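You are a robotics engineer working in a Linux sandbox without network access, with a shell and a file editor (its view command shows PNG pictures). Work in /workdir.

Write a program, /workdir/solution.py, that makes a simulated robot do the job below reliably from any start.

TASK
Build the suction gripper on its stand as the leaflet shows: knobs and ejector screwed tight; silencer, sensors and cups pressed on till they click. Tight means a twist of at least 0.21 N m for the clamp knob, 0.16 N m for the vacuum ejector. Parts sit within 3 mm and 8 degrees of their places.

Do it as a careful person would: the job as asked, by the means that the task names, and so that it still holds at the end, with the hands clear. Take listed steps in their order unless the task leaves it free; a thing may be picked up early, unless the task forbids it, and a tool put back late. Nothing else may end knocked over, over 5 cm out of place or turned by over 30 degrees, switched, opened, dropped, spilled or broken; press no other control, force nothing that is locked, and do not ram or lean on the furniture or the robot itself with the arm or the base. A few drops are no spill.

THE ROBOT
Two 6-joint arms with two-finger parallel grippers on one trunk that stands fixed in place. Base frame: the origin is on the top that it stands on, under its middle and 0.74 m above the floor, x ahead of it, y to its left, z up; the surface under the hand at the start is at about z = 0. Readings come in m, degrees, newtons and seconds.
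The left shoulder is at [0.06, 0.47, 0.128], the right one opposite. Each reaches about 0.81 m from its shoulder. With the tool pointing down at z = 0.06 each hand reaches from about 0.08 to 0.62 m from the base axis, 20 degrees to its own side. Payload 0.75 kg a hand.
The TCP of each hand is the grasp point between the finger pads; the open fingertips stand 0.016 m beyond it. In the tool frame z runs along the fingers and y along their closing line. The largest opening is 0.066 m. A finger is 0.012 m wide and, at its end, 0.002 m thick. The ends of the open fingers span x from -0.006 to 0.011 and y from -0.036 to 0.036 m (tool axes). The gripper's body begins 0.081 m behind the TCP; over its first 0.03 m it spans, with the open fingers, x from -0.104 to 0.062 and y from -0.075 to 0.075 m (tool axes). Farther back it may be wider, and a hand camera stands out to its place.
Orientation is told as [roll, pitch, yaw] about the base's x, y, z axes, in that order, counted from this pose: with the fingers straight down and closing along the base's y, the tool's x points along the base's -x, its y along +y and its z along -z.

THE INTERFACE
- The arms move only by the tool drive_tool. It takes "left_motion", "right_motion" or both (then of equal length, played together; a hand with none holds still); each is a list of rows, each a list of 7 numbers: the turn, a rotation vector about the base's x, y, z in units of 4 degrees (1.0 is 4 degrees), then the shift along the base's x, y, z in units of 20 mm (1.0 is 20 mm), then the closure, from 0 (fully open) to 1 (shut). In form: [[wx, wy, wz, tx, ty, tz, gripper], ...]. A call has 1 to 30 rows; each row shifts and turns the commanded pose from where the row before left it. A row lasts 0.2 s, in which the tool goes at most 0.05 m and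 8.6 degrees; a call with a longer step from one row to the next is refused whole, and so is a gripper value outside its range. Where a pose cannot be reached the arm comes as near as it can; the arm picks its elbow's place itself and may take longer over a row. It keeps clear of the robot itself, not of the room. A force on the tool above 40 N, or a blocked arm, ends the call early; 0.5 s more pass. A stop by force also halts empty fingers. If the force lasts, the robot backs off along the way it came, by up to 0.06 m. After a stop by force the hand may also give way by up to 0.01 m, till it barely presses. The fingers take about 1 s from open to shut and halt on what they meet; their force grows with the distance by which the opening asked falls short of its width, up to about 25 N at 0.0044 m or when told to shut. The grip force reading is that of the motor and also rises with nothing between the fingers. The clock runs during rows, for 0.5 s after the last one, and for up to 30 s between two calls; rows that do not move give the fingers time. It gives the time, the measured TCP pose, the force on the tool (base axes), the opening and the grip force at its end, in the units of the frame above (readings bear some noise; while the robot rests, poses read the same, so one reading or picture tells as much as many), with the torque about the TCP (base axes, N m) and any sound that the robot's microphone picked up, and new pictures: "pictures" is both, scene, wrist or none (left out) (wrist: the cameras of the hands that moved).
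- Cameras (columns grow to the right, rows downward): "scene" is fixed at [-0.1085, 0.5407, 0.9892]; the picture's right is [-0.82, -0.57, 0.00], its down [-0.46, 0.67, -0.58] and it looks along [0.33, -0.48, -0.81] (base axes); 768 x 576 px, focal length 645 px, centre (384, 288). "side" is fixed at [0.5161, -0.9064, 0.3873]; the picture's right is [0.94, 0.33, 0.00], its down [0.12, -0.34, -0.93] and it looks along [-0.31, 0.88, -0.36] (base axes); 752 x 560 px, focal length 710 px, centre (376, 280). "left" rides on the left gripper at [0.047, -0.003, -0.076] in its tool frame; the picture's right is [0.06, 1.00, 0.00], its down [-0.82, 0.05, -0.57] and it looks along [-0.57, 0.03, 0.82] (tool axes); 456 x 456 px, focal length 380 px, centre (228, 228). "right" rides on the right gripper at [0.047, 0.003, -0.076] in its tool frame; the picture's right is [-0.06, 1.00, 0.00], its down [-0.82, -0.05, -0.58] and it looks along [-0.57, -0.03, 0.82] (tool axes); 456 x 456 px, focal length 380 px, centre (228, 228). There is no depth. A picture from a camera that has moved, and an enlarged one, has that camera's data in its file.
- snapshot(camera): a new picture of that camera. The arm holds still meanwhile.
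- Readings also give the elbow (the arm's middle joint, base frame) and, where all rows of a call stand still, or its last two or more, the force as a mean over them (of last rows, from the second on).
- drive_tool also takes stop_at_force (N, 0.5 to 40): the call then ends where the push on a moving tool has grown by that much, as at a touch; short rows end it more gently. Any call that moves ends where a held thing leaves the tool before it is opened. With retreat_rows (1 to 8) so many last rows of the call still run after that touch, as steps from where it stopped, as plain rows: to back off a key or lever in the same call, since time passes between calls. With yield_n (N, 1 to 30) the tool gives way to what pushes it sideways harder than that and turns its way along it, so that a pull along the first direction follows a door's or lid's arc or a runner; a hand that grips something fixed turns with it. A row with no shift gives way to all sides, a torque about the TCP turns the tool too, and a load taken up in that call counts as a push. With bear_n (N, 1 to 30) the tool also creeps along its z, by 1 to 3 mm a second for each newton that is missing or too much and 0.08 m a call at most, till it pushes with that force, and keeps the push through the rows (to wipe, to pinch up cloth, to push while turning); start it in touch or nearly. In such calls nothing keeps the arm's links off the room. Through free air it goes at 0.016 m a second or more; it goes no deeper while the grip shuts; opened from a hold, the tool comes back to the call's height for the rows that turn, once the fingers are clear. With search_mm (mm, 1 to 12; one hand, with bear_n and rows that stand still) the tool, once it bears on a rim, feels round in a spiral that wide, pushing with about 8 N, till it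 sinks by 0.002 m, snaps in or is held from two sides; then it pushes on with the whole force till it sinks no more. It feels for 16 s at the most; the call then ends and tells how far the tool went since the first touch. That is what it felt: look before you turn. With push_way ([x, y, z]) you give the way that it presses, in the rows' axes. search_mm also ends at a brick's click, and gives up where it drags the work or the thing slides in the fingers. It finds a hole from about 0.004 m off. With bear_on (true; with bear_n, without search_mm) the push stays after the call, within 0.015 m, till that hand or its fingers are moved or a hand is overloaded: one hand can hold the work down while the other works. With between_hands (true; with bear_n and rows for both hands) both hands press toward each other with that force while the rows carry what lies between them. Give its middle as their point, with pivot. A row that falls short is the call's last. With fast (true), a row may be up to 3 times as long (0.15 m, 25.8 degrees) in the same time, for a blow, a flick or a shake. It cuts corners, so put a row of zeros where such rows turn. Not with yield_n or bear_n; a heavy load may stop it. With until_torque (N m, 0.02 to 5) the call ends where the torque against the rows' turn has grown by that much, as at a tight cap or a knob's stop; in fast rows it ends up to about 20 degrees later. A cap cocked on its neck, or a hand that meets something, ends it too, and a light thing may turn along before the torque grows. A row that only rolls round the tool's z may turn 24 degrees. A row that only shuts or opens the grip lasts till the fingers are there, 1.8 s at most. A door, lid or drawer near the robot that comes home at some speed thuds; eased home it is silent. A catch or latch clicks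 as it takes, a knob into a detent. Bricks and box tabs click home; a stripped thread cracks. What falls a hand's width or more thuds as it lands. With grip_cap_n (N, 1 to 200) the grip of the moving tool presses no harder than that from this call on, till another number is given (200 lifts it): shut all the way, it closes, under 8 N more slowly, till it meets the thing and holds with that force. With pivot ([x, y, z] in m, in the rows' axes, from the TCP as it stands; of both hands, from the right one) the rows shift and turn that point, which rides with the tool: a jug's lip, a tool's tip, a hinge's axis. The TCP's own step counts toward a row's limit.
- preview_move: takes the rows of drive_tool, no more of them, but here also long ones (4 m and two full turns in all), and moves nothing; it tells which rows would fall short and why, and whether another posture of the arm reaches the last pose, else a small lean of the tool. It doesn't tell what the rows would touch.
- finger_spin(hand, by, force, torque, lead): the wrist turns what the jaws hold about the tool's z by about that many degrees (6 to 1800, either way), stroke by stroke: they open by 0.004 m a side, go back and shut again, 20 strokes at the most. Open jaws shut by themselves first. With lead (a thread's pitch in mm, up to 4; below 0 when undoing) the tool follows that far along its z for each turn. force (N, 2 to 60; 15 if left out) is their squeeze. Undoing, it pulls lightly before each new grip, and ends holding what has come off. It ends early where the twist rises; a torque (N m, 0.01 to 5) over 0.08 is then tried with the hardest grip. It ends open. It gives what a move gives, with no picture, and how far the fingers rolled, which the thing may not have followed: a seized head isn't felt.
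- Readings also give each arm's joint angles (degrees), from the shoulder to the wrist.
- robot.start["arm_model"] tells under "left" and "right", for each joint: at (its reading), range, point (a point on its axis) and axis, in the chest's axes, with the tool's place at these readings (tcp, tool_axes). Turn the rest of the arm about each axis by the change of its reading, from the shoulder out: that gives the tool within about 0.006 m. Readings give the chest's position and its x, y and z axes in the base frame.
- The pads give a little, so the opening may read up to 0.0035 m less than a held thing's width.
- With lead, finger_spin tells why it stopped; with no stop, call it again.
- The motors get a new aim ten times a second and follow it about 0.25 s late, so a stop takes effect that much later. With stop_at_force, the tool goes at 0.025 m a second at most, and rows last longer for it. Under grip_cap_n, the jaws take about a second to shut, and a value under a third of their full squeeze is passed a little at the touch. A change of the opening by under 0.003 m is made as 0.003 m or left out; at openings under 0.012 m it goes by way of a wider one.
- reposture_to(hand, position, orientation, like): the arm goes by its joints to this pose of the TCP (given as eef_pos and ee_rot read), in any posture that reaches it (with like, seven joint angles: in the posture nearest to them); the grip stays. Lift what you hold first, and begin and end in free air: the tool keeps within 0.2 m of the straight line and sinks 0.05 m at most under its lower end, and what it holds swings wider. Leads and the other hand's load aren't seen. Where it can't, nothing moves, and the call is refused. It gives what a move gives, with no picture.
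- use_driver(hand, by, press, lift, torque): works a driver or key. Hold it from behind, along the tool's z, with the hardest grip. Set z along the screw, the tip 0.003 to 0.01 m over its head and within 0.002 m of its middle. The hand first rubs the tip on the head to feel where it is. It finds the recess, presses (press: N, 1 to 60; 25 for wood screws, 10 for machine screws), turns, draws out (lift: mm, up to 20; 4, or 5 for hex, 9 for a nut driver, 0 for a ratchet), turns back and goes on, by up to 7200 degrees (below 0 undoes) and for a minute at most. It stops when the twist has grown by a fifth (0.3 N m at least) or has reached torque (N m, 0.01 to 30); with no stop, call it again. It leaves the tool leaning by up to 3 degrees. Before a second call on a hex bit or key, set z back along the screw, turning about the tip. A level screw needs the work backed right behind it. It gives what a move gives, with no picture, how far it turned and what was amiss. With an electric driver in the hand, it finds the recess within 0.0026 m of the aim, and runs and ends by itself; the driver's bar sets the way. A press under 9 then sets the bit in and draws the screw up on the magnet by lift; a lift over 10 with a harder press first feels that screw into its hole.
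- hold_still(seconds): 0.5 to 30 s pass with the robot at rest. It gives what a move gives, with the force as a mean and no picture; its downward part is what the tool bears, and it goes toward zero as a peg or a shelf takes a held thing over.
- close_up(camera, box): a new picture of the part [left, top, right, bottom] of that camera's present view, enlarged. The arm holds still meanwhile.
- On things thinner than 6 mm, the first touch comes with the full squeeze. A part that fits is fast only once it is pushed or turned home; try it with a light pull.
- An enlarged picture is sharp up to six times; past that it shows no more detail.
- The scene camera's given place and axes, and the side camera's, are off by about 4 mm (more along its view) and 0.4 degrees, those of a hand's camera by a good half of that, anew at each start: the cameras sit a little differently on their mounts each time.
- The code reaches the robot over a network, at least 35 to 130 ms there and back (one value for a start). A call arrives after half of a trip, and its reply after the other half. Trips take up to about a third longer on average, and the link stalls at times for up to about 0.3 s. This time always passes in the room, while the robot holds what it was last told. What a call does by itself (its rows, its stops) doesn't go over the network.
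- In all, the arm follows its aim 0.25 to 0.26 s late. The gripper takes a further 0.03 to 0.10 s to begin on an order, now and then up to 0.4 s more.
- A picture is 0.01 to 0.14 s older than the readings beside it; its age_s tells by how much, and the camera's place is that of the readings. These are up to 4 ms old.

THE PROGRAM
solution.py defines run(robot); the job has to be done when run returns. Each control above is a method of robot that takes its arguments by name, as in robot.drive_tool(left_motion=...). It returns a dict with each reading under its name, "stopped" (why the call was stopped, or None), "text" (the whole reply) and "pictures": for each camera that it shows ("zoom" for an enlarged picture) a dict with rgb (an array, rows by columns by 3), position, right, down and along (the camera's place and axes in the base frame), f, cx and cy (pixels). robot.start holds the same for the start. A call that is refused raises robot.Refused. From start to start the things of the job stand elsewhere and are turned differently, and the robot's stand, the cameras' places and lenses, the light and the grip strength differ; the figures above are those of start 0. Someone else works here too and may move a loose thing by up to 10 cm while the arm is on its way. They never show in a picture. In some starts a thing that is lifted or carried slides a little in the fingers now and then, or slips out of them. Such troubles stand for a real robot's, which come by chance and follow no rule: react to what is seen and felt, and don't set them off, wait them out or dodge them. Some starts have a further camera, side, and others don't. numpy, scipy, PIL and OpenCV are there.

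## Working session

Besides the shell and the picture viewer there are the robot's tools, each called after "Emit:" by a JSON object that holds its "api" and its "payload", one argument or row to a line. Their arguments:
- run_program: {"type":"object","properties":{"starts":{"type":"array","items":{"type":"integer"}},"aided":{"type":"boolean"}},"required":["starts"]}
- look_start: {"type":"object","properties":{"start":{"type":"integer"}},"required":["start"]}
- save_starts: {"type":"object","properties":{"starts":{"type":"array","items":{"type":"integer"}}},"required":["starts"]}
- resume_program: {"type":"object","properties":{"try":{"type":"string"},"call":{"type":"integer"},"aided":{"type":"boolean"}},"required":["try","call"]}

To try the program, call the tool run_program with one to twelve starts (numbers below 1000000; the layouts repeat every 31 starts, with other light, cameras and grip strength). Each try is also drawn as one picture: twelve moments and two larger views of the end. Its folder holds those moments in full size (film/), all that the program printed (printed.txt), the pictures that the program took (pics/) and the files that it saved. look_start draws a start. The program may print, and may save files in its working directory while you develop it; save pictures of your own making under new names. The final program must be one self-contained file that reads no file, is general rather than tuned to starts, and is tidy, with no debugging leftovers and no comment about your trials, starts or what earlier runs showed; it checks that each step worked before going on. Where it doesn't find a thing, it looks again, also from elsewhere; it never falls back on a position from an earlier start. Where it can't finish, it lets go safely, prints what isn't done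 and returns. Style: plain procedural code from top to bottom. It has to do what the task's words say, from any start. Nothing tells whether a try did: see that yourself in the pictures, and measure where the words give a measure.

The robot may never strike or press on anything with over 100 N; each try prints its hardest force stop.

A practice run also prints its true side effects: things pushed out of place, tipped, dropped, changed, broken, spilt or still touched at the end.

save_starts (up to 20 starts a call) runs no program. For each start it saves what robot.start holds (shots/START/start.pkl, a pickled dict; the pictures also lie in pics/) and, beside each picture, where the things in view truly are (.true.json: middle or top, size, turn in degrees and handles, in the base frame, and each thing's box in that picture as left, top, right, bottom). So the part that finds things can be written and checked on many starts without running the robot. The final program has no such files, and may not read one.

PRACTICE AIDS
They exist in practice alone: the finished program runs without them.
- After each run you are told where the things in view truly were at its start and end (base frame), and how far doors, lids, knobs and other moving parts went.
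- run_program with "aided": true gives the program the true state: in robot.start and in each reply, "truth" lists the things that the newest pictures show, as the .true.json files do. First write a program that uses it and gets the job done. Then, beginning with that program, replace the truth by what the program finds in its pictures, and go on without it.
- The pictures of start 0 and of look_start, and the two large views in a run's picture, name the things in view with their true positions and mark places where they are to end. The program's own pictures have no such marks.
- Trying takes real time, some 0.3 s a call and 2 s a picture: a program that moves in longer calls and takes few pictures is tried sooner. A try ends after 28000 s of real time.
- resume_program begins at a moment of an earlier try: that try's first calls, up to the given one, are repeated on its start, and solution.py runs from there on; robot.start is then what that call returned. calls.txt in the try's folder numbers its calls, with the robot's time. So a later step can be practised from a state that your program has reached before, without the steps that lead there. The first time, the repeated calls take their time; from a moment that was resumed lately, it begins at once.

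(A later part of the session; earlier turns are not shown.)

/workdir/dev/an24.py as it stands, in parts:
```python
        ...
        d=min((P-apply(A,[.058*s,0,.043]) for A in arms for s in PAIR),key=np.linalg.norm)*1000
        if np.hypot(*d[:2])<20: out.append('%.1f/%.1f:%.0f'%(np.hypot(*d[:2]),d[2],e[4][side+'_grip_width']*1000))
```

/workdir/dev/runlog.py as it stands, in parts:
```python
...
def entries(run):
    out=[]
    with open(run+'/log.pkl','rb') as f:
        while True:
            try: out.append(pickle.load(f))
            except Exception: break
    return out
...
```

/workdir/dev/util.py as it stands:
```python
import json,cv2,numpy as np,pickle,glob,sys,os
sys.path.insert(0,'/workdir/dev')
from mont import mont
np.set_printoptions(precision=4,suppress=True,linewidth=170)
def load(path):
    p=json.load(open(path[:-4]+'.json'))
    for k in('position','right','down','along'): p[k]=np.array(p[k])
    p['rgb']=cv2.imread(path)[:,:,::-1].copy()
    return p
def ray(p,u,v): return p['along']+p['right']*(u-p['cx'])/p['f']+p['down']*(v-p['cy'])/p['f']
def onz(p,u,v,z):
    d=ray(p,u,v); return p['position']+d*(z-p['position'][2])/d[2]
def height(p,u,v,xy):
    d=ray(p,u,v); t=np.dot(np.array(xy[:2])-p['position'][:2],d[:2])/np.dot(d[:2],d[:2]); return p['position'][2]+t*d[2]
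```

View /workdir/tmp/a.png

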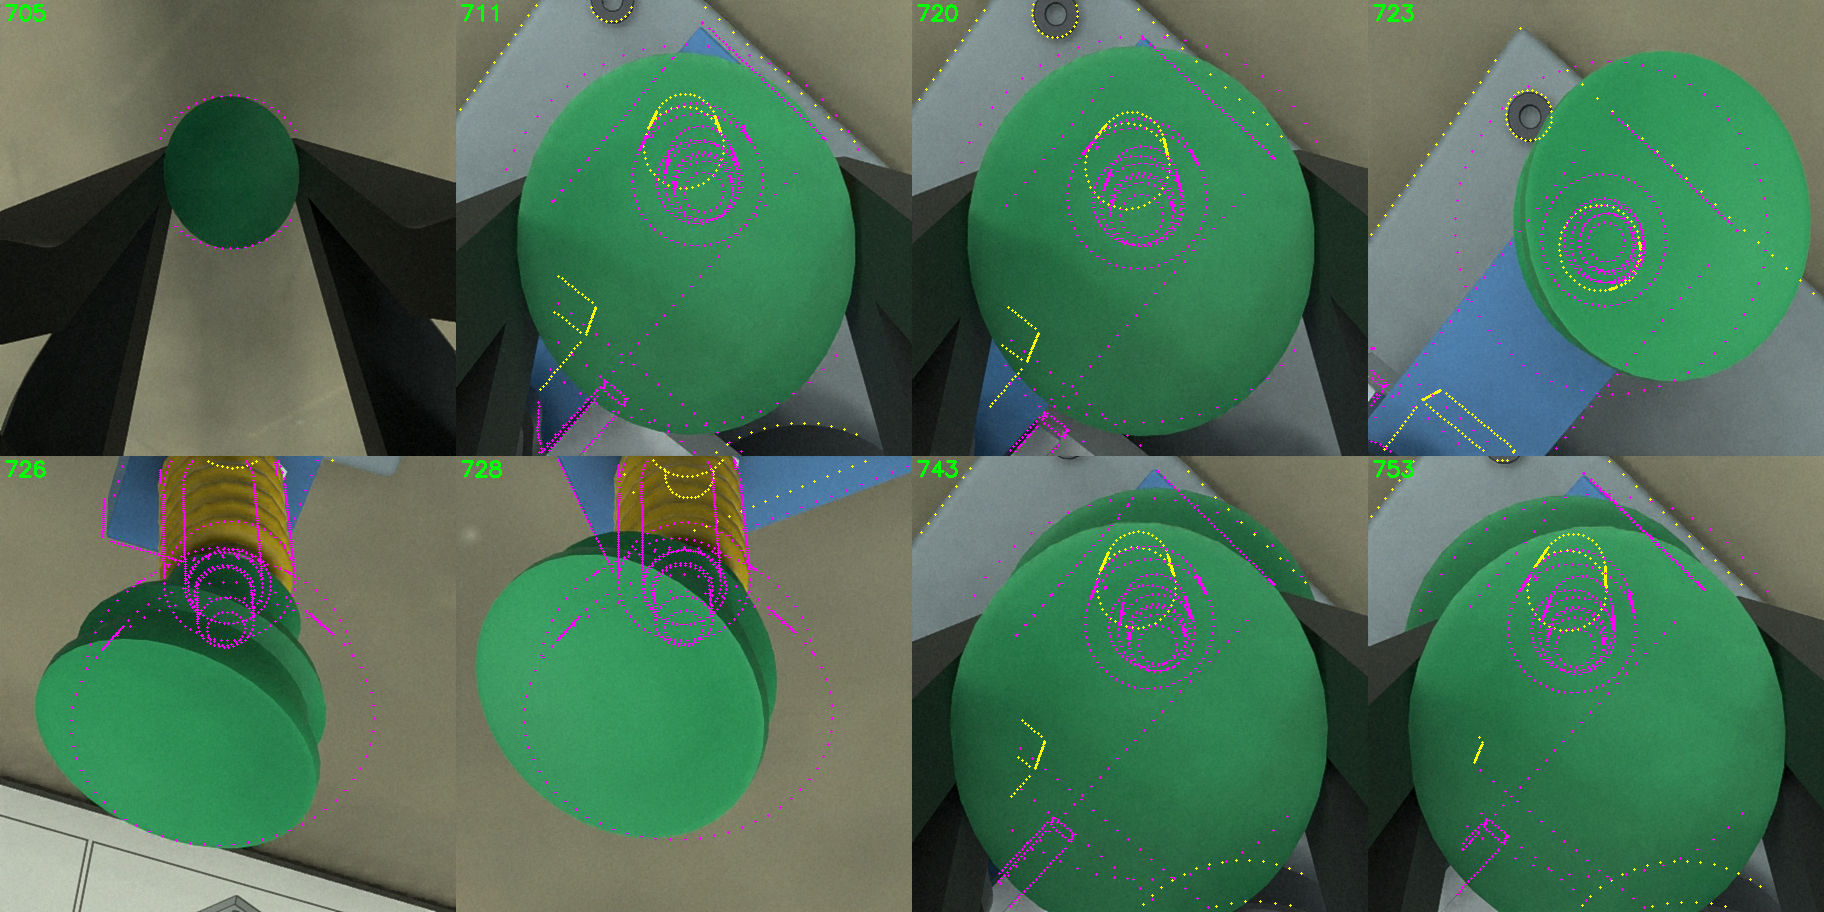

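```bash
cd /workdir && diff src_bak_023/l_pick.py src/l_pick.py; diff src_bak_023/g_move.py src/g_move.py; diff src_bak_023/m_seat.py src/m_seat.py; sed -n '/^def grip/,/^def bearing/p' src/g_move.py; grep -n -A8 '"cup"' src/e_parts.py src/d_models.py | head -60
```

```text
6c6
< SQUEEZED = 0.7    # the share of its width that a cup keeps in the grip
---
> CUP_GRIP = 6    # N; a firmer grip squashes a cup
26a27
>     views[0]["bench"] |= cover(views[0], [placed_shape(part)], grow=0.009) & (views[0]["free"] > 0)
61c62,63
<     mean = tool @ np.diag([1, SQUEEZED if part["kind"] == "cup" else 1, 1, 1]) @ part["in_hand"]
---
>     kept = min(1, (opening(side) + 0.003) / span(part["kind"], part["in_hand"])) if part["kind"] == "cup" else 1
>     mean = tool @ np.diag([1, kept, 1, 1]) @ part["in_hand"]
94c96
<     grip(side, 0)
---
>     grip(side, 0, CUP_GRIP if kind == "cup" else 200)
97c99
<         S["failed"].append((side, grasp))
---
>         S["failed"].append((side, grasp, 2.5))
214c214
< def grip(side, width):
---
> def grip(side, width, force=200):
219c219
<     drive(side, [ease, row(pose(), pose(), side)])
---
>     drive(side, [ease] + [row(pose(), pose(), side)] * (1 if force > 10 else 4), grip_cap_n=force)
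77c77,85
<     seat = sight_seat(view_from(side, shifted(put[1] @ inv(part["in_hand"]), (entry + 0.025) * EZ)), side, step)
---
>     S["trying"] = side, put[1] @ inv(part["in_hand"])
>     view = view_from(side, shifted(S["trying"][1], (entry + 0.025) * EZ))
>     if len(seen_edges(view, *carrier_of(step), [placed_shape(part)])[0]) < 45:
>         aside = shifted(S["at"][side], 0.02 * unit(S["at"][side][:3, 0] * [1, 1, 0]))
>         q = reach(side, aside, 0)
>         if q is not None and arm_gap(room(), side, q, opening(side)) > 0.004:
>             sight_seat(view_after(side, line(side, S["at"][side], aside)), side, step)
>             view = view_after(side, line(side, S["at"][side], over_seat(side, seat_pose(step), entry + 0.025)))
>     seat = sight_seat(view, side, step)
83c91,92
<     """Sink the held part to just over a seat in short steps, correcting its place on the way."""
---
>     """Sink the held part to just over a seat in short steps, correcting its place on the way.
>     False if something holds the hand up before that."""
89c98
<         note('at', height * 1000, apply(inv(seat), part["T"][:3, 3]) * 1000, tilt_of(inv(seat) @ part["T"]) / DEG)
---
>         note('at', height * 1000, apply(inv(seat), part["T"][:3, 3]) * 1000, tilt_of(inv(seat) @ part["T"]) / DEG, bearing(side))
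90a100,111
>             break
>     return above < entry + 0.005
> 
> 
> def rise_from(side, seat, asked):
>     """Lift the held part clear of a seat, on which it may be pressing since a lower height was asked for."""
>     part = S["held"][side]
>     clear = max(KINDS[part["kind"]]["entry"] + 0.007, off_seat(part, seat)[1] + 0.005)
>     for _ in range(4):
>         follow(side, way_up(side, clear - asked))
>         asked = off_seat(part, seat)[1]
>         if asked > clear - 0.003:
120,121c141,142
<     seat = bring_over(side, step)
<     for attempt in range(12):
---
>     seat, held_up = bring_over(side, step), 0
>     for attempt in range(8):
126,127c147,153
<         aim = shifted(seat, 0.35 * MM * np.sqrt(attempt) * rot_z(2.4 * attempt)[0])
<         line_up(side, aim)
---
>         aim = shifted(seat, 0.4 * MM * np.sqrt(attempt) * rot_z(2.4 * attempt)[0])
>         if not line_up(side, aim):
>             rise_from(side, seat, entry)
>             held_up += 1
>             if held_up == 2:
>                 break
>             continue
140c166
<             if above < caught and beside < 0.003 and tilt_of(part["T"]) < 12 * DEG:
---
>             if above < caught and beside < 0.005 and tilt_of(part["T"]) < 12 * DEG:
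143c169
<         follow(side, way_up(side, entry + 0.007 - asked))
---
>         rise_from(side, seat, asked)
269c295
<         S["failed"].append(S["trying"])
---
>         S["failed"].append((*S["trying"], 4))
def grip(side, width, force=200):
    """Open or shut the fingers. First the joints are eased to the middle of their slack, so that they won't creep."""
    ease = row(last_command(side), command(S["q"][side], np.zeros(6)), side)
    S["lead"][side], S["aim"][side] = np.zeros(6), S["q"][side]
    set_opening(side, width)
    drive(side, [ease] + [row(pose(), pose(), side)] * (1 if force > 10 else 4), grip_cap_n=force)


def open_up(side):
    """Open the empty hand fully on its next move. From beside the robot's own body it rises first."""
    if S["closure"][side] > 0 and own_gap(S["at"][side], OPEN) < 0.006:
        follow(side, way_up(side, 0.045))
    set_opening(side, OPEN)


def roll(side, by, step=23 * DEG, **options):
    """Turn the hand about its own axis. Gives the angle turned and whether the turn was stopped."""
    begin, n = S["q"][side][5], int(abs(by) / step) + 1
    one = row(pose(), pose(R=turn(command(S["q"][side], S["lead"][side])[:3, 2] * by / n)), side)
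    stopped = drive(side, [one] * n, **options)["stopped"]
    S["aim"][side] = S["q"][side]
    return S["q"][side][5] - begin, bool(stopped)


def bearing(side):
src/e_parts.py:76:    "cup": part_kind(
src/e_parts.py-77-        lathe("green", [(0, 8.7), (10, 9), (12, 15), (14, 16), (16.1, 14.3), (24, 17.5)]) + [("ring", 0, 0, 0, 4.6)],
src/e_parts.py-78-        4, "green", [0, 59, 82, 150, 180], 34, 8,
src/e_parts.py-79-        holds((0, 15, 30, 45, 60), [19], (9, 6)) + holds([90], [17], [2.5]) + holds((125, 140), [3.5], [4]),
src/e_parts.py-80-        holds((0, 30, 60, 90, 120), [19], [4])),
src/e_parts.py-81-}
src/e_parts.py-82-
src/e_parts.py-83-
src/e_parts.py-84-def middle(part):
```

```bash
cd /workdir/dev && cat > an25.py <<'E'
from runlog import *
import re,sys
for r in sorted(glob.glob('/workdir/runs/%s_*'%sys.argv[1])):
    E=entries(r); C={e[1]:e for e in E if e[0]=='call'}
    L=[l.split(None,3) for l in open(r+'/notes.txt') if re.match(r' *\d+ +[\d.]+ ',l) and len(l.split())>3]
    kind=None
    for i,(n,t,tag,rest) in enumerate(L):
        n=int(n)
        if tag=='plan': kind=rest.split()[0]; pl=rest.split()[:4]+[rest.strip().endswith('False')]
        if tag=='examine': tilt=rest.split(']')[1].split()[0]
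        if tag=='gripped' and kind=='cup':
            side=pl[1]; ws=[]
            for m in range(n,n+40):
                if m not in C: break
                w=C[m][4].get(side+'_grip_width')
                if w is None: continue
                ws.append((w*1000,C[m][4][side+'_grasp_force']))
                if w>0.04: break
            fe=[x[3].split()[2] for x in L[i:i+12] if x[2]=='feel'][:3]
            print(r[-3:],n,side[0],pl[2],pl[3],'final' if pl[4] else 'moved','tilt',tilt[:5],' '.join('%.1f/%.0f'%x for x in ws[:2]+ws[3::4]),'feel',fe)
E
python3 an25.py 024 | cut -c1-200
```

```text
126 49 l 0 0.009 moved tilt 0.835 27.7/5 27.6/4 27.6/4 feel ['0.741', '0.747', '0.811']
126 711 l 0 0.009 final tilt 0.542 28.3/5 28.2/4 28.2/4 28.2/4 46.0/0 feel ['0.697', '0.609', '0.586']
126 750 r 15 0.009 final tilt 0.233 29.2/4 29.0/4 29.0/4 29.0/4 feel ['0.515', '0.439', '0.439']
126 779 r 15 0.009 final tilt 0.253 29.3/4 29.1/4 29.1/4 25.8/4 26.1/5 25.7/4 25.8/4 24.7/6 24.7/5 feel ['0.518', '0.404', '0.431']
126 821 l 0 0.009 final tilt 0.127 29.3/5 29.0/4 28.0/5 25.9/4 25.8/4 25.8/4 25.8/4 24.8/5 feel ['0.544', '0.39', '0.424']
126 860 l 0 0.009 final tilt 0.075 29.5/4 28.2/5 28.2/5 26.3/4 25.1/5 25.1/4 25.1/4 25.1/4 25.2/5 25.1/5 feel ['0.646', '0.503', '0.355']
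126 956 l 0 0.009 final tilt 0.263 29.3/5 27.8/5 27.9/5 26.1/4 24.7/5 24.7/5 24.7/5 24.7/5 24.7/5 24.7/5 feel ['0.676', '0.589', '0.398']
126 1004 l 0 0.009 final tilt 0.088 29.0/4 27.6/5 27.8/5 26.2/5 25.6/3 24.6/5 24.6/4 29.8/0 29.8/1 29.8/1 feel ['0.784', '0.41', '0.541']
126 1044 r 0 0.009 final tilt 0.315 28.9/4 28.7/4 28.7/4 28.7/4 feel ['0.675', '0.587', '0.641']
126 1093 l 15 0.009 final tilt 61.64 29.5/5 29.0/4 29.0/4 31.8/7 32.6/6 46.1/0 feel ['0.541', '0.46', '0.454']
127 723 l 30 0.009 final tilt 0.573 29.0/4 27.7/5 27.7/5 27.9/5 feel ['0.652', '0.519', '0.477']
127 753 r 45 0.009 final tilt 0.089 29.7/4 29.7/4 29.7/4 29.7/4 feel ['0.511', '0.476', '0.469']
127 796 r 30 0.009 final tilt 0.267 29.3/4 29.0/4 29.0/4 29.0/4 31.7/7 feel ['0.529', '0.426', '0.425']
127 841 r -140 0.004 moved tilt 179.2 16.7/4 15.0/4 14.7/5 29.5/0 feel ['0.318', '0.419', '0.29']
127 859 r 30 0.009 final tilt 79.66 29.5/5 29.0/4 29.0/4 29.0/4 29.3/4 feel ['0.29', '0.416', '0.412']
129 952 r 15 0.009 final tilt 0.295 29.2/4 28.3/4 28.3/4 28.3/4 28.3/4 28.3/4 feel ['0.631', '0.63', '0.554']
129 1002 r 0 0.009 final tilt 0.49 28.8/4 28.8/4 28.8/4 28.8/4 28.5/4 feel ['0.674', '0.554', '0.531']
129 1047 r 0 0.009 final tilt 0.476 28.8/4 28.8/4 28.8/4 28.8/4 32.0/8 feel ['0.669', '0.522', '0.565']
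129 1090 r 15 0.009 final tilt 0.386 29.0/4 29.0/4 29.0/4 32.2/9 31.5/4 feel ['0.695', '0.626', '0.688']
129 1125 r -140 0.004 moved tilt 179.5 15.4/6 14.5/12 14.3/5 29.9/0 29.9/0 29.9/0 29.9/0 29.9/0 29.9/0 29.9/0 feel ['0.573', '0.562', '0.272']
129 1143 l 30 0.009 final tilt 90.56 29.4/4 29.4/4 29.2/4 33.4/8 33.4/9 33.1/9 feel ['0.272', '0.587', '0.525']
129 1187 r 125 0.004 moved tilt 179.5 15.4/5 15.4/5 15.2/4 29.9/0 feel ['0.463', '0.424', '0.544']
129 1202 r 15 0.009 final tilt 62.12 28.3/5 28.3/5 28.3/5 32.7/8 32.2/6 feel ['0.544', '0.453', '0.541']
131 65 r -140 0.004 moved tilt 179.5 15.1/4 15.1/4 14.8/4 29.9/1 feel ['0.483', '0.503', '0.795']
131 706 r 45 0.009 final tilt 0.136 29.3/4 30.4/4 28.1/5 28.1/4 46.4/0 feel ['0.508', '0.588', '0.641']
131 730 l 0 0.009 final tilt 0.554 29.3/4 29.3/4 29.3/3 29.3/4 32.8/7 feel ['0.558', '0.526', '0.535']
131 772 r 30 0.009 final tilt 0.2 29.0/4 29.0/5 28.1/5 28.1/4 32.2/8 feel ['0.478', '0.467', '0.489']
131 816 r 15 0.009 final tilt 58.44 28.7/4 28.7/4 28.7/5 28.7/4 46.1/0 feel ['0.596', '0.409', '0.424']
131 853 r 125 0.004 moved tilt 179.8 14.2/5 14.2/6 14.2/5 30.2/0 feel ['0.45', '0.409', '0.507']
131 870 r 45 0.009 final tilt 78.38 29.0/5 29.0/4 33.3/8 33.6/8 33.6/8 feel ['0.507', '0.378', '0.974']
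135 787 l 0 0.009 final tilt 0.403 29.2/3 27.7/5 27.7/5 27.7/5 27.7/4 feel ['0.689', '0.64', '0.464']
135 829 l 15 0.009 final tilt 0.192 28.8/5 28.4/4 28.4/3 28.4/4 28.4/4 feel ['0.62', '0.535', '0.485']
135 872 r 0 0.009 final tilt 0.285 29.2/5 29.2/4 32.8/7 32.8/6 32.8/7 feel ['0.619', '0.438', '0.772']
135 911 r 15 0.009 final tilt 0.781 29.9/4 28.4/4 28.4/5 33.1/7 45.7/0 feel ['0.525', '0.402', '0.499']
139 660 l 0 0.009 final tilt 0.628 27.2/4 27.5/5 30.4/8 31.0/7 31.0/7 feel ['0.832', '0.92', '0.877']
139 703 l -15 0.009 final tilt 0.153 29.1/4 28.8/4 29.1/4 29.1/4 feel ['0.513', '0.482', '0.481']
139 743 r 15 0.009 final tilt 0.207 29.1/4 28.8/4 32.3/7 32.6/7 feel ['0.603', '0.496', '0.966']
139 783 l -140 0.004 moved tilt 179.5 14.7/4 14.1/4 14.1/5 30.1/0 feel ['0.59', '0.541', '0.498']
139 800 l 30 0.009 final tilt 80.04 29.1/4 29.1/4 33.0/8 32.6/6 feel ['0.498', '0.405', '0.985']
143 49 r 0 0.009 moved tilt 0.806 28.2/6 27.9/5 27.9/4 feel ['0.652', '0.685', '0.781']
143 683 l 0 0.009 final tilt 0.589 29.4/4 29.4/4 28.5/5 28.5/5 feel ['0.608', '0.528', '0.548']
143 711 r 15 0.009 final tilt 0.108 29.1/5 28.8/4 28.8/4 28.8/4 27.0/5 feel ['0.522', '0.479', '0.448']
143 745 r 15 0.009 final tilt 0.208 28.8/5 28.8/4 28.8/4 25.8/5 25.5/5 25.5/4 25.5/4 25.5/5 25.5/5 feel ['0.489', '0.452', '0.283']
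143 789 l 0 0.009 final tilt 0.347 29.7/3 28.5/5 28.5/5 25.8/5 25.5/4 25.5/4 25.5/4 25.5/4 25.5/4 45.9/0 feel ['0.568', '0.48', '0.316']
143 836 l 0 0.009 final tilt 0.186 29.4/5 29.1/4 29.1/5 27.3/4 25.8/3 25.5/4 25.2/5 25.2/4 25.2/4 25.2/5 feel ['0.57', '0.648', '0.562']
143 921 l 0 0.009 final tilt 0.153 29.1/6 28.8/4 28.8/4 25.5/4 25.5/5 25.5/4 25.5/4 25.5/4 25.8/6 25.5/4 feel ['0.639', '0.487', '0.446']
143 990 l 0 0.009 final tilt 0.03 29.7/4 29.1/4 28.2/4 26.1/4 26.1/5 25.5/4 24.9/4 25.2/4 45.9/0 feel ['0.535', '0.392', '0.52']
143 1031 l 0 0.009 final tilt 0.182 28.8/4 28.8/3 27.6/6 27.6/6 27.0/4 27.0/4 feel ['0.694', '0.644', '0.656']
143 1074 r 15 0.009 final tilt 59.32 29.1/4 28.8/4 28.8/4 28.8/4 27.0/4 26.1/4 66.0/0 feel ['0.534', '0.378', '0.391']
143 1126 l 15 0.009 final tilt 59.22 29.1/4 28.8/4 28.8/4 33.0/7 31.2/4 feel ['0.578', '0.529', '0.48']
145 49 r 0 0.009 moved tilt 1.143 27.6/4 27.6/5 27.6/5 feel ['0.719', '0.733', '0.785']
145 704 r 15 0.009 final tilt 0.196 29.4/4 29.1/4 29.1/4 29.1/4 29.1/4 feel ['0.487', '0.472', '0.542']
145 736 r 15 0.009 final tilt 0.404 29.1/4 29.1/4 29.1/3 26.3/4 26.3/4 26.0/4 26.0/4 26.0/3 feel ['0.568', '0.446', '0.24']
145 778 l 0 0.009 final tilt 0.477 29.4/4 29.4/4 29.4/4 26.0/5 26.0/5 25.7/5 26.0/5 25.7/4 25.0/5 feel ['0.456', '0.381', '0.633']
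145 824 l 0 0.009 final tilt 1.196 27.8/5 27.8/4 27.8/4 25.7/4 24.7/4 24.7/5 24.7/4 25.0/5 feel ['0.73', '0.486', '0.428']
145 863 l 0 0.009 final tilt 0.935 28.3/3 28.3/4 26.5/5 26.3/4 26.0/3 26.3/5 26.0/4 25.5/5 25.2/5 25.2/5 feel ['0.711', '0.355', '0.461']
145 915 l 0 0.009 final tilt 1.764 28.9/4 28.9/4 28.9/4 25.7/4 feel ['0.588', '0.46', '0.373']
145 938 l 0 0.009 final tilt 0.351 28.6/3 28.6/4 28.6/3 25.5/4 25.5/4 25.5/5 25.5/4 25.5/4 feel ['0.7', '0.488', '0.45']
148 718 r 45 0.009 final tilt 0.233 29.3/5 29.2/4 29.2/4 29.2/5 29.2/4 feel ['0.548', '0.453', '0.496']
148 763 r 30 0.009 final tilt 0.272 29.3/5 29.2/4 27.4/5 27.4/4 46.3/0 feel ['0.431', '0.472', '0.532']
148 800 r 30 0.009 final tilt 56.82 29.0/5 29.0/5 29.0/5 29.0/6 feel ['0.481', '0.38', '0.346']
148 846 r -140 0.004 moved tilt 179.1 15.3/4 14.4/4 14.2/4 30.2/0 feel ['0.576', '0.583', '0.43']
148 866 r 30 0.009 final tilt 79.36 28.4/4 28.4/5 27.2/5 31.3/8 46.3/0 feel ['0.43', '0.475', '0.319']
148 899 r -140 0.004 moved tilt 179.2 15.7/4 14.2/5 14.0/5 30.1/0 feel ['0.337', '0.302', '0.479']
148 918 r 15 0.009 final tilt 59.44 28.8/4 28.8/5 28.8/4 33.3/7 33.3/7 feel ['0.479', '0.418', '0.428']
148 970 l 15 0.009 final tilt 59.24 29.0/5 28.8/4 28.8/4 32.9/6 32.9/6 feel ['0.561', '0.44', '0.476']
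149 49 r 0 0.009 moved tilt 0.605 29.0/4 28.8/4 28.8/4 feel ['0.648', '0.643', '0.561']
149 64 r -140 0.004 moved tilt 179.4 15.0/4 15.0/4 15.0/4 29.6/0 29.6/0 29.6/0 29.6/0 29.6/0 29.6/0 29.6/0 29.6/0 feel ['0.561', '0.539', '0.699']
149 704 l 0 0.009 final tilt 1.032 27.4/4 27.4/5 27.4/4 27.4/5 feel ['0.755', '0.778', '0.757']
149 745 l 15 0.009 final tilt 0.057 28.0/5 28.0/5 28.0/5 28.0/5 28.0/5 feel ['0.533', '0.558', '0.414']
149 789 r 15 0.009 final tilt 0.121 29.0/4 28.8/4 32.4/7 32.6/8 46.4/0 feel ['0.6', '0.521', '0.969']
149 835 r 15 0.009 final tilt 60.80 29.0/4 29.0/4 31.8/10 32.6/8 feel ['0.599', '0.47', '0.972']
151 66 r 125 0.004 moved tilt 146.2 14.6/3 14.6/4 14.0/5 30.0/0 30.0/0 30.0/0 30.0/0 30.0/0 30.0/0 30.0/0 30.0/0 feel ['0.43', '0.397', '0.75']
154 48 l 0 0.009 moved tilt 0.96 28.4/4 28.4/4 28.4/4 feel ['0.502', '0.543', '0.764']
154 785 l 0 0.009 final tilt 0.89 28.8/3 28.8/3 28.8/4 28.8/3 feel ['0.534', '0.528', '0.556']
154 815 r 30 0.009 final tilt 0.565 29.2/4 29.2/4 29.2/3 32.8/8 32.8/7 feel ['0.548', '0.448', '0.977']
154 852 r 30 0.009 final tilt 0.389 29.2/4 29.2/4 29.2/5 29.2/4 45.6/0 feel ['0.521', '0.419', '0.434']
154 892 l 125 0.004 moved tilt 179.9 15.2/5 14.8/4 14.8/4 30.0/0 feel ['0.431', '0.478', '0.438']
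154 909 l 30 0.009 final tilt 59.97 29.2/5 29.2/4 29.2/4 29.2/4 29.2/4 feel ['0.438', '0.488', '0.469']
154 945 l 90 0.003 moved tilt 146.6 29.6/4 29.6/4 29.6/4 46.4/0 feel ['0.545', '0.512', '0.568']
154 963 l 15 0.009 final tilt 61.83 28.8/4 28.8/4 28.8/5 28.8/3 46.0/0 feel ['0.568', '0.449', '0.455']
154 995 l -140 0.004 moved tilt 150.8 16.0/6 15.6/4 14.8/5 30.4/0 feel ['0.533', '0.471', '0.559']
154 1012 l 15 0.009 final tilt 61.27 29.2/3 29.2/3 29.2/3 28.4/3 27.6/4 feel ['0.559', '0.43', '0.403']
154 1043 l 30 0.009 final tilt 58.61 28.8/4 28.8/4 33.2/7 30.4/5 30.0/6 29.6/4 28.8/6 feel ['0.33', '0.854', '0.794']
```

```bash
cd /workdir/dev && cat > an26.py <<'E'
from runlog import *
import re,sys
for r in sorted(glob.glob('/workdir/runs/%s_*'%sys.argv[1])):
    E=entries(r); C={e[1]:e for e in E if e[0]=='call'}
    L=[l.split(None,3) for l in open(r+'/notes.txt') if re.match(r' *\d+ +[\d.]+ ',l) and len(l.split())>2]
    L=[x+['']*(4-len(x)) for x in L]
    kind=None; seq=[]
    for i,(n,t,tag,rest) in enumerate(L):
        n=int(n)
        if tag=='===': kind=rest.split()[2]
        if kind!='cup': continue
        if tag=='plan': side=rest.split()[1]; lean=rest.split()[2]; seq=[]
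        if tag in('at','lower'):
            p=eval(rest[rest.index('['):rest.index(']')+1]); seq.append('%.1f:%.0f'%(p[2],C[n][4][side+'_grip_width']*1000))
        if tag=='seen':
            nx=[x for x in L[i+1:i+4] if x[2]=='measure'][:1]
            m=re.findall(r'-?[\d.]+',nx[0][3]) if nx else None
            print(r[-3:],n,side[0],lean,' '.join(seq[-8:]),'| seen',rest.split()[1:4],'| meas',m and (m[0],'z',m[4],'tilt %.0f'%np.hypot(float(m[5]),float(m[6]))))
            seq=[]
E
python3 an26.py 024 | cut -c1-200; python3 an26.py 023 | cut -c1-200
```

```text
126 725 l 0 10.9:28 10.5:28 9.8:28 4.7:28 1.9:32 1.1:32 | seen ['1.982', '1.695', '5.138'] | meas ('0.957', 'z', '0.27', 'tilt 2')
126 763 r 15 11.8:29 5.6:29 5.2:29 5.2:28 | seen ['4.111', '-0.369', '0.267'] | meas ('0.091', 'z', '-0.03', 'tilt 1')
126 1056 r 0 10.7:29 4.5:29 2.7:29 -1.7:32 | seen ['2.775', '0.237', '7.377'] | meas ('0.959', 'z', '0.55', 'tilt 1')
126 1112 l 15 16.0:33 15.2:33 8.6:33 6.7:33 2.9:32 -2.4:32 | seen ['2.219', '0.617', '2.854'] | meas ('0.985', 'z', '0.92', 'tilt 1')
127 736 l 30 8.2:28 6.5:28 5.2:28 0.1:26 | seen ['0.743', '0.031', '0.43'] | meas ('0.075', 'z', '0.9', 'tilt 1')
127 766 r 45 8.9:30 7.4:30 7.4:30 5.1:30 1.9:28 | seen ['3.291', '1.922', '0.497'] | meas ('0.922', 'z', '0.76', 'tilt 0')
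127 811 r 30 9.0:29 9.1:29 6.0:29 5.7:29 0.8:30 0.7:32 | seen ['0.638', '3.881', '1.044'] | meas ('0.986', 'z', '1.0', 'tilt 0')
127 877 r 30 12.0:29 11.7:29 8.0:29 4.9:29 4.8:29 | seen ['2.067', '-8.602', '1.261'] | meas ('0.989', 'z', '1.31', 'tilt 0')
129 973 r 15 11.1:28 10.2:28 10.3:28 17.3:28 8.3:28 4.9:28 4.7:28 4.5:28 | seen ['2.18', '0.021', '5.439'] | meas ('0.989', 'z', '1.21', 'tilt 0')
129 1017 r 0 11.2:29 11.5:29 9.1:29 8.9:29 5.7:29 4.2:29 2.9:28 | seen ['2.66', '3.409', '7.015'] | meas ('0.987', 'z', '0.88', 'tilt 0')
129 1062 r 0 10.3:29 10.4:29 10.3:29 10.1:29 5.8:29 2.7:29 -1.6:32 | seen ['1.906', '0.173', '5.907'] | meas ('0.967', 'z', '0.81', 'tilt 1')
129 1106 r 15 10.4:32 9.8:32 5.2:32 3.1:32 0.8:32 | seen ['0.986', '0.769', '0.122'] | meas ('0.116', 'z', '-0.56', 'tilt 2')
129 1165 l 30 13.0:33 14.2:33 14.7:33 12.2:33 10.4:33 4.8:33 0.8:33 0.1:33 | seen ['0.773', '0.157', '0.296'] | meas ('0.157', 'z', '0.56', 'tilt 3')
129 1218 r 15 10.4:33 6.7:33 1.9:32 0.3:32 | seen ['1.544', '2.473', '3.658'] | meas ('0.979', 'z', '1.01', 'tilt 2')
131 745 l 0 11.8:29 10.4:29 10.4:29 9.3:29 5.2:29 3.8:29 -1.4:33 | seen ['2.401', '0.294', '5.546'] | meas ('0.949', 'z', '1.1', 'tilt 1')
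131 788 r 30 12.0:28 11.8:28 11.7:28 10.4:28 6.7:28 0.7:32 0.6:32 | seen ['0.944', '1.636', '0.29'] | meas ('0.988', 'z', '0.24', 'tilt 0')
131 830 r 15 12.3:29 10.5:29 6.0:29 2.9:29 2.5:29 | seen ['0.665', '4.427', '3.355'] | meas ('0.984', 'z', '1.37', 'tilt 1')
131 885 r 45 12.0:34 10.6:34 11.3:34 11.4:34 7.5:34 3.8:34 1.2:34 | seen ['0.628', '1.102', '2.501'] | meas ('0.952', 'z', '0.39', 'tilt 0')
135 802 l 0 12.4:28 12.2:28 9.5:28 8.8:28 6.8:28 2.5:27 1.7:28 | seen ['3.843', '3.805', '6.829'] | meas ('0.965', 'z', '0.53', 'tilt 1')
135 847 l 15 11.7:28 10.8:28 9.9:28 6.4:28 1.4:27 1.1:27 | seen ['0.361', '1.002', '1.057'] | meas ('0.982', 'z', '0.34', 'tilt 1')
135 887 r 0 12.3:33 10.9:33 10.6:33 8.8:33 6.0:33 2.5:33 0.8:33 | seen ['0.772', '1.311', '3.004'] | meas ('0.961', 'z', '0.49', 'tilt 1')
135 926 r 15 10.4:33 7.2:33 3.7:33 3.0:33 | seen ['0.496', '3.092', '0.425'] | meas ('0.96', 'z', '0.99', 'tilt 0')
139 675 l 0 11.5:31 10.5:31 9.7:31 9.8:31 8.4:31 0.5:31 0.4:31 | seen ['0.868', '0.046', '3.5'] | meas ('0.906', 'z', '0.62', 'tilt 0')
139 715 l -15 11.6:29 11.0:29 4.9:29 -0.2:32 | seen ['0.939', '1.727', '0.174'] | meas ('0.872', 'z', '0.46', 'tilt 0')
139 755 r 15 11.9:33 6.0:33 3.6:33 0.5:33 | seen ['0.645', '0.722', '0.712'] | meas ('0.99', 'z', '0.87', 'tilt 0')
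139 812 l 30 11.4:33 5.1:33 1.0:33 -3.0:32 | seen ['1.042', '-2.911', '0.018'] | meas ('0.989', 'z', '0.65', 'tilt 0')
143 695 l 0 11.1:28 5.2:28 4.8:28 -2.5:27 | seen ['1.452', '-2.402', '0.146'] | meas ('0.096', 'z', '-0.48', 'tilt 1')
143 726 r 15 11.7:29 6.7:29 6.3:29 3.7:27 1.8:27 | seen ['2.763', '3.14', '6.372'] | meas ('0.068', 'z', '-2.64', 'tilt 1')
143 1048 l 0 11.0:28 4.8:27 3.5:27 1.2:27 | seen ['6.751', '3.317', '9.157'] | meas None
143 1057 l 0 11.8:27 6.0:27 1.6:27 -2.7:26 | seen ['2.433', '-2.744', '0.528'] | meas ('0.1', 'z', '0.32', 'tilt 2')
143 1089 r 15 10.5:29 8.5:29 5.0:27 3.0:27 | seen ['3.339', '5.889', '2.041'] | meas None
143 1098 r 15 6.2:27 6.0:27 1.3:26 0.9:26 | seen ['3.4', '2.933', '2.925'] | meas ('0.136', 'z', '0.55', 'tilt 4')
143 1142 l 15 11.3:33 10.0:33 7.9:33 4.2:33 -1.1:31 | seen ['0.635', '-1.102', '0.062'] | meas ('0.094', 'z', '0.81', 'tilt 1')
145 720 r 15 12.2:29 10.8:29 9.9:29 10.1:29 6.7:29 5.0:29 4.2:29 | seen ['0.221', '4.349', '0.997'] | meas ('0.076', 'z', '1.04', 'tilt 1')
148 734 r 45 15.7:29 16.1:29 12.1:29 12.4:29 7.6:29 5.4:29 4.5:29 | seen ['1.833', '4.246', '3.212'] | meas ('0.896', 'z', '1.08', 'tilt 0')
148 777 r 30 13.0:27 10.6:27 3.6:27 1.2:27 1.3:27 | seen ['0.438', '1.05', '0.257'] | meas ('0.147', 'z', '-1.15', 'tilt 2')
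148 813 r 30 6.0:29 5.8:29 4.8:29 4.0:29 | seen ['0.989', '3.887', '0.425'] | meas ('0.939', 'z', '0.06', 'tilt 0')
148 880 r 30 12.1:31 10.1:31 4.4:31 2.5:31 4.3:31 | seen ['1.097', '4.346', '0.551'] | meas ('0.128', 'z', '2.54', 'tilt 1')
148 935 r 15 12.7:33 12.0:33 10.6:33 7.0:33 2.2:33 1.0:33 | seen ['1.239', '1.006', '0.696'] | meas ('0.992', 'z', '0.99', 'tilt 1')
148 988 l 15 13.2:33 11.3:33 11.4:33 4.3:33 2.4:33 1.8:33 | seen ['1.274', '1.791', '0.521'] | meas ('0.986', 'z', '0.69', 'tilt 0')
149 717 l 0 10.8:27 10.5:27 5.8:27 3.8:27 -0.3:28 | seen ['2.877', '1.859', '7.085'] | meas ('0.985', 'z', '0.55', 'tilt 0')
149 762 l 15 10.7:28 11.1:28 10.3:28 7.2:28 3.7:28 -0.9:27 | seen ['1.169', '0.078', '1.36'] | meas ('0.978', 'z', '0.14', 'tilt 2')
149 803 r 15 13.7:33 9.9:33 9.8:33 7.8:33 4.2:33 2.9:32 | seen ['0.384', '3.127', '0.513'] | meas ('0.992', 'z', '0.79', 'tilt 0')
149 847 r 15 10.9:33 5.5:33 1.1:33 1.1:33 | seen ['0.55', '1.284', '0.194'] | meas ('0.989', 'z', '1.1', 'tilt 1')
154 798 l 0 10.8:29 11.2:29 6.5:29 1.8:29 -0.2:29 | seen ['1.079', '-0.777', '2.56'] | meas ('0.023', 'z', '1.46', 'tilt 1')
154 831 r 30 9.6:33 9.5:33 9.9:33 12.9:33 8.7:33 2.4:33 1.6:33 | seen ['1.437', '1.612', '0.143'] | meas ('0.164', 'z', '2.54', 'tilt 1')
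154 866 r 30 19.3:29 9.6:29 9.8:29 2.1:29 0.2:29 0.4:29 | seen ['0.618', '0.292', '0.283'] | meas ('0.124', 'z', '1.27', 'tilt 1')
154 924 l 30 12.1:29 10.8:29 10.4:29 9.4:29 5.2:29 3.9:29 3.1:29 | seen ['0.605', '2.929', '0.678'] | meas ('0.129', 'z', '-2.07', 'tilt 1')
154 977 l 15 11.5:29 10.7:29 5.9:29 1.2:29 0.3:29 | seen ['0.08', '0.19', '0.973'] | meas ('0.178', 'z', '-0.75', 'tilt 2')
154 1028 l 15 12.5:28 12.2:28 8.7:28 8.7:28 5.4:28 3.8:28 0.3:28 | seen ['2.724', '0.256', '0.316'] | meas ('0.201', 'z', '3.05', 'tilt 2')
154 1058 l 30 10.3:31 10.2:31 9.3:30 5.6:30 2.9:30 2.9:30 0.3:30 | seen ['7.393', '0.316', '0.465'] | meas None
154 1070 l 30 13.1:30 11.2:30 11.0:30 5.3:29 5.1:29 2.8:28 | seen ['2.171', '2.763', '0.509'] | meas ('0.167', 'z', '1.19', 'tilt 1')
101 641 l 0 5.9:21 14.2:21 10.9:21 10.2:21 6.7:21 6.2:21 5.0:21 4.5:24 | seen ['1.294', '4.445', '0.783'] | meas ('0.944', 'z', '0.91', 'tilt 1')
101 717 r 15 6.2:22 6.0:22 12.6:22 12.2:22 9.7:22 5.3:21 2.5:30 -1.2:32 | seen ['0.764', '-1.161', '0.207'] | meas ('0.987', 'z', '0.96', 'tilt 0')
101 756 r 0 11.6:21 5.9:21 5.8:21 | seen ['2.046', '-1.859', '0.545'] | meas ('0.968', 'z', '0.48', 'tilt 1')
101 797 r 0 12.2:31 11.4:31 4.7:31 2.0:31 0.7:31 | seen ['0.804', '0.751', '0.31'] | meas ('0.978', 'z', '0.64', 'tilt 1')
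103 770 l 0 11.2:22 8.6:22 8.6:22 8.6:22 6.3:22 5.4:22 1.9:30 | seen ['1.566', '1.981', '0.505'] | meas ('0.945', 'z', '0.58', 'tilt 0')
103 815 r 15 13.3:22 12.8:22 10.0:22 10.0:22 8.3:22 6.3:22 | seen ['0.475', '-1.458', '0.277'] | meas ('0.967', 'z', '1.15', 'tilt 1')
103 858 r 0 12.1:31 10.8:31 3.7:31 -0.2:31 | seen ['1.665', '-0.17', '0.094'] | meas ('0.955', 'z', '0.42', 'tilt 1')
103 899 r 15 10.6:31 5.3:31 2.7:31 0.5:31 | seen ['0.454', '0.469', '0.404'] | meas ('0.968', 'z', '0.76', 'tilt 0')
105 700 l 0 9.0:31 5.3:31 5.2:31 4.4:31 3.8:31 | seen ['0.979', '3.799', '0.441'] | meas ('0.931', 'z', '0.16', 'tilt 2')
105 749 r 15 5.6:22 5.1:22 5.1:22 5.1:22 6.8:32 4.8:32 3.9:32 2.6:32 | seen ['0.727', '2.658', '0.429'] | meas ('0.992', 'z', '0.35', 'tilt 1')
105 792 r 0 9.6:32 9.1:32 8.1:32 5.4:32 4.1:32 3.7:32 | seen ['0.757', '3.72', '0.596'] | meas ('0.957', 'z', '0.84', 'tilt 2')
105 831 r 0 12.9:32 10.3:32 5.0:32 2.6:32 -0.1:32 | seen ['0.867', '-0.058', '0.281'] | meas ('0.935', 'z', '0.71', 'tilt 2')
106 635 l 30 11.7:22 6.1:22 0.8:32 -0.1:32 | seen ['1.245', '-0.136', '0.244'] | meas ('0.976', 'z', '1.36', 'tilt 0')
106 682 r 30 10.3:22 6.5:22 6.5:22 12.5:22 10.1:22 7.2:22 6.3:22 0.9:33 | seen ['2.098', '0.939', '0.263'] | meas ('0.945', 'z', '0.61', 'tilt 1')
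106 724 r 0 11.1:22 10.9:22 10.8:22 9.9:22 7.1:22 4.3:28 -0.7:32 | seen ['0.754', '-0.525', '0.22'] | meas ('0.957', 'z', '1.04', 'tilt 2')
106 763 r 0 11.0:32 7.7:32 4.0:32 -0.2:32 | seen ['1.18', '-0.225', '0.478'] | meas ('0.94', 'z', '0.7', 'tilt 0')
107 714 l 0 11.1:20 10.9:20 8.6:20 5.3:20 4.5:20 | seen ['2.201', '4.065', '2.932'] | meas ('0.981', 'z', '0.32', 'tilt 1')
107 771 r 30 7.0:21 7.0:21 6.9:21 9.2:21 7.0:21 7.0:21 6.9:21 0.2:31 | seen ['1.612', '0.152', '0.09'] | meas ('0.979', 'z', '0.3', 'tilt 0')
107 834 r 0 5.1:22 13.9:22 8.8:22 8.2:22 6.4:22 6.2:22 4.8:22 4.5:22 | seen ['1.183', '4.846', '1.569'] | meas None
107 896 r 0 6.1:22 6.1:22 12.3:22 5.9:22 5.7:22 5.2:22 4.9:22 4.2:22 | seen ['2.805', '4.054', '0.61'] | meas ('0.109', 'z', '3.75', 'tilt 1')
107 926 r 0 9.8:21 10.2:21 13.3:21 11.3:21 6.8:21 6.7:21 | seen ['0.741', '-0.505', '0.645'] | meas ('0.867', 'z', '0.83', 'tilt 2')
107 971 l 15 6.4:31 4.9:31 4.8:31 4.6:31 | seen ['1.527', '-0.9', '0.626'] | meas ('0.977', 'z', '1.11', 'tilt 1')
109 632 l 0 10.8:31 10.5:31 9.5:31 5.5:31 3.9:31 0.2:31 | seen ['1.581', '0.245', '0.333'] | meas ('0.947', 'z', '0.84', 'tilt 2')
109 671 l 0 12.7:32 10.1:32 9.7:32 8.3:32 6.2:32 2.7:32 0.5:32 | seen ['1.272', '0.46', '0.226'] | meas ('0.94', 'z', '0.71', 'tilt 2')
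109 711 r 15 16.2:22 10.7:22 7.2:22 5.4:22 | seen ['0.771', '-0.893', '0.584'] | meas ('0.989', 'z', '0.66', 'tilt 0')
109 755 r 0 10.6:32 6.9:32 5.7:32 3.8:32 -1.1:32 | seen ['1.042', '-1.092', '0.321'] | meas ('0.951', 'z', '0.38', 'tilt 1')
110 802 l 0 11.1:22 6.2:22 5.6:22 | seen ['1.275', '-1.087', '0.832'] | meas ('0.967', 'z', '0.48', 'tilt 1')
110 841 l 15 11.5:32 6.2:32 4.6:32 | seen ['2.367', '-0.413', '0.53'] | meas ('0.989', 'z', '0.52', 'tilt 3')
110 934 r 0 3.7:32 1.4:32 6.9:32 8.5:32 7.8:32 6.1:32 5.0:32 3.7:32 | seen ['1.548', '3.932', '0.714'] | meas ('0.914', 'z', '0.76', 'tilt 0')
110 983 r 15 12.1:31 12.1:31 8.4:31 5.7:31 3.5:31 -0.9:31 | seen ['0.284', '-1.045', '0.225'] | meas ('0.973', 'z', '0.77', 'tilt 1')
113 847 l 15 5.4:22 5.2:22 5.2:22 10.0:22 9.5:22 6.3:22 4.9:22 4.6:22 | seen ['1.156', '-2.221', '1.279'] | meas ('0.987', 'z', '0.52', 'tilt 1')
113 903 r 30 6.3:32 6.2:32 15.9:32 12.8:32 10.8:32 7.5:32 8.3:32 5.6:32 | seen ['3.682', '-0.329', '0.581'] | meas None
113 923 r 30 6.2:32 6.1:32 10.3:32 10.4:32 10.8:32 8.6:32 6.1:32 6.0:32 | seen ['3.071', '-0.077', '0.579'] | meas None
113 950 r 30 7.6:32 6.3:32 13.0:32 13.1:32 6.8:32 6.7:32 5.2:32 5.1:32 | seen ['4.039', '-0.989', '0.251'] | meas None
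113 969 r 30 6.0:32 6.1:32 6.0:32 10.7:32 6.0:32 5.9:32 3.4:32 -0.0:32 | seen ['3.36', '-0.016', '0.368'] | meas None
113 1019 l 0 11.4:33 7.9:33 6.8:33 5.4:33 | seen ['1.702', '-1.307', '0.426'] | meas ('0.966', 'z', '0.65', 'tilt 2')
113 1069 r 0 7.7:32 6.3:32 4.8:32 4.6:32 7.3:32 2.2:32 1.2:32 0.3:32 | seen ['1.435', '0.343', '0.19'] | meas ('0.934', 'z', '0.93', 'tilt 1')
113 1127 r 0 10.0:30 9.0:30 6.7:30 5.5:30 5.3:30 1.8:30 | seen ['1.844', '1.877', '1.184'] | meas ('0.919', 'z', '0.96', 'tilt 1')
115 762 l 0 13.2:22 10.1:22 9.2:22 8.9:22 5.7:22 4.4:27 -0.3:32 | seen ['1.019', '-0.339', '0.256'] | meas ('0.954', 'z', '0.38', 'tilt 1')
115 805 l -30 10.4:20 9.0:20 8.0:20 6.8:20 5.4:28 0.1:30 | seen ['3.98', '-1.258', '24.465'] | meas None
115 817 l -30 11.7:30 11.5:30 10.6:30 10.6:30 5.5:30 2.1:30 0.1:30 | seen ['1.166', '0.129', '0.08'] | meas ('0.36', 'z', '6.4', 'tilt 3')
115 879 r 15 6.0:22 5.8:22 12.7:23 11.3:23 16.4:23 11.2:23 5.9:23 5.7:23 | seen ['1.65', '-0.385', '0.616'] | meas ('0.987', 'z', '1.06', 'tilt 1')
115 920 r 0 11.8:32 13.3:32 15.6:32 12.2:32 3.6:32 -0.1:32 | seen ['0.958', '-0.064', '0.097'] | meas ('0.942', 'z', '0.66', 'tilt 0')
t93 786 r 30 7.3:23 7.1:22 16.2:32 9.2:32 12.0:32 10.6:32 10.0:32 1.3:32 | seen ['2.897', '1.264', '0.541'] | meas ('0.926', 'z', '0.86', 'tilt 0')
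t93 853 r 15 6.5:22 6.6:22 17.0:22 13.0:22 13.4:22 11.3:22 7.3:22 6.0:21 | seen ['1.437', '-0.169', '0.375'] | meas ('0.98', 'z', '0.74', 'tilt 1')
t93 904 r 15 7.2:22 7.1:22 12.3:22 9.5:22 9.2:22 7.0:22 4.2:29 -0.1:32 | seen ['1.013', '-0.124', '0.161'] | meas ('0.985', 'z', '0.75', 'tilt 1')
t93 946 r -60 11.5:33 10.5:33 9.4:33 7.7:33 7.1:33 1.6:33 1.5:33 | seen ['1.684', '1.067', '0.485'] | meas ('0.738', 'z', '0.62', 'tilt 0')
t94 714 l 0 15.3:22 12.0:22 9.1:22 7.1:22 6.0:22 4.8:22 1.9:30 | seen ['0.894', '1.856', '0.455'] | meas ('0.902', 'z', '0.54', 'tilt 0')
t94 753 r 15 12.4:22 9.8:22 9.8:22 12.9:22 7.8:22 6.7:22 | seen ['1.075', '-0.884', '0.685'] | meas ('0.975', 'z', '0.89', 'tilt 2')
t94 795 r 0 9.3:32 9.2:32 9.3:32 9.2:32 7.6:32 2.4:32 0.4:32 | seen ['0.633', '0.422', '0.193'] | meas ('0.927', 'z', '0.76', 'tilt 0')
t94 836 r 15 11.7:33 10.6:33 10.2:33 8.7:33 5.0:33 2.2:33 0.7:33 | seen ['0.42', '0.659', '0.533'] | meas ('0.98', 'z', '0.44', 'tilt 1')
t97 687 l 0 11.8:22 9.7:22 8.8:22 6.9:22 6.5:22 | seen ['1.463', '-1.097', '0.48'] | meas ('0.941', 'z', '0.76', 'tilt 1')
t97 732 l 0 12.5:22 11.6:22 9.4:22 6.3:22 11.5:22 5.6:22 5.3:22 | seen ['0.917', '-2.126', '0.636'] | meas ('0.983', 'z', '0.84', 'tilt 1')
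t97 780 r 15 11.5:22 9.7:22 7.0:22 6.9:22 4.9:22 5.0:22 4.4:27 | seen ['2.598', '4.515', '0.285'] | meas None
t97 790 r 15 12.3:32 8.3:32 5.9:32 5.7:32 | seen ['1.288', '-0.269', '0.713'] | meas ('0.979', 'z', '0.73', 'tilt 0')
t97 834 r 15 11.6:31 11.2:31 5.1:31 4.9:31 3.4:31 | seen ['1.373', '3.491', '0.967'] | meas ('0.989', 'z', '0.67', 'tilt 1')
```

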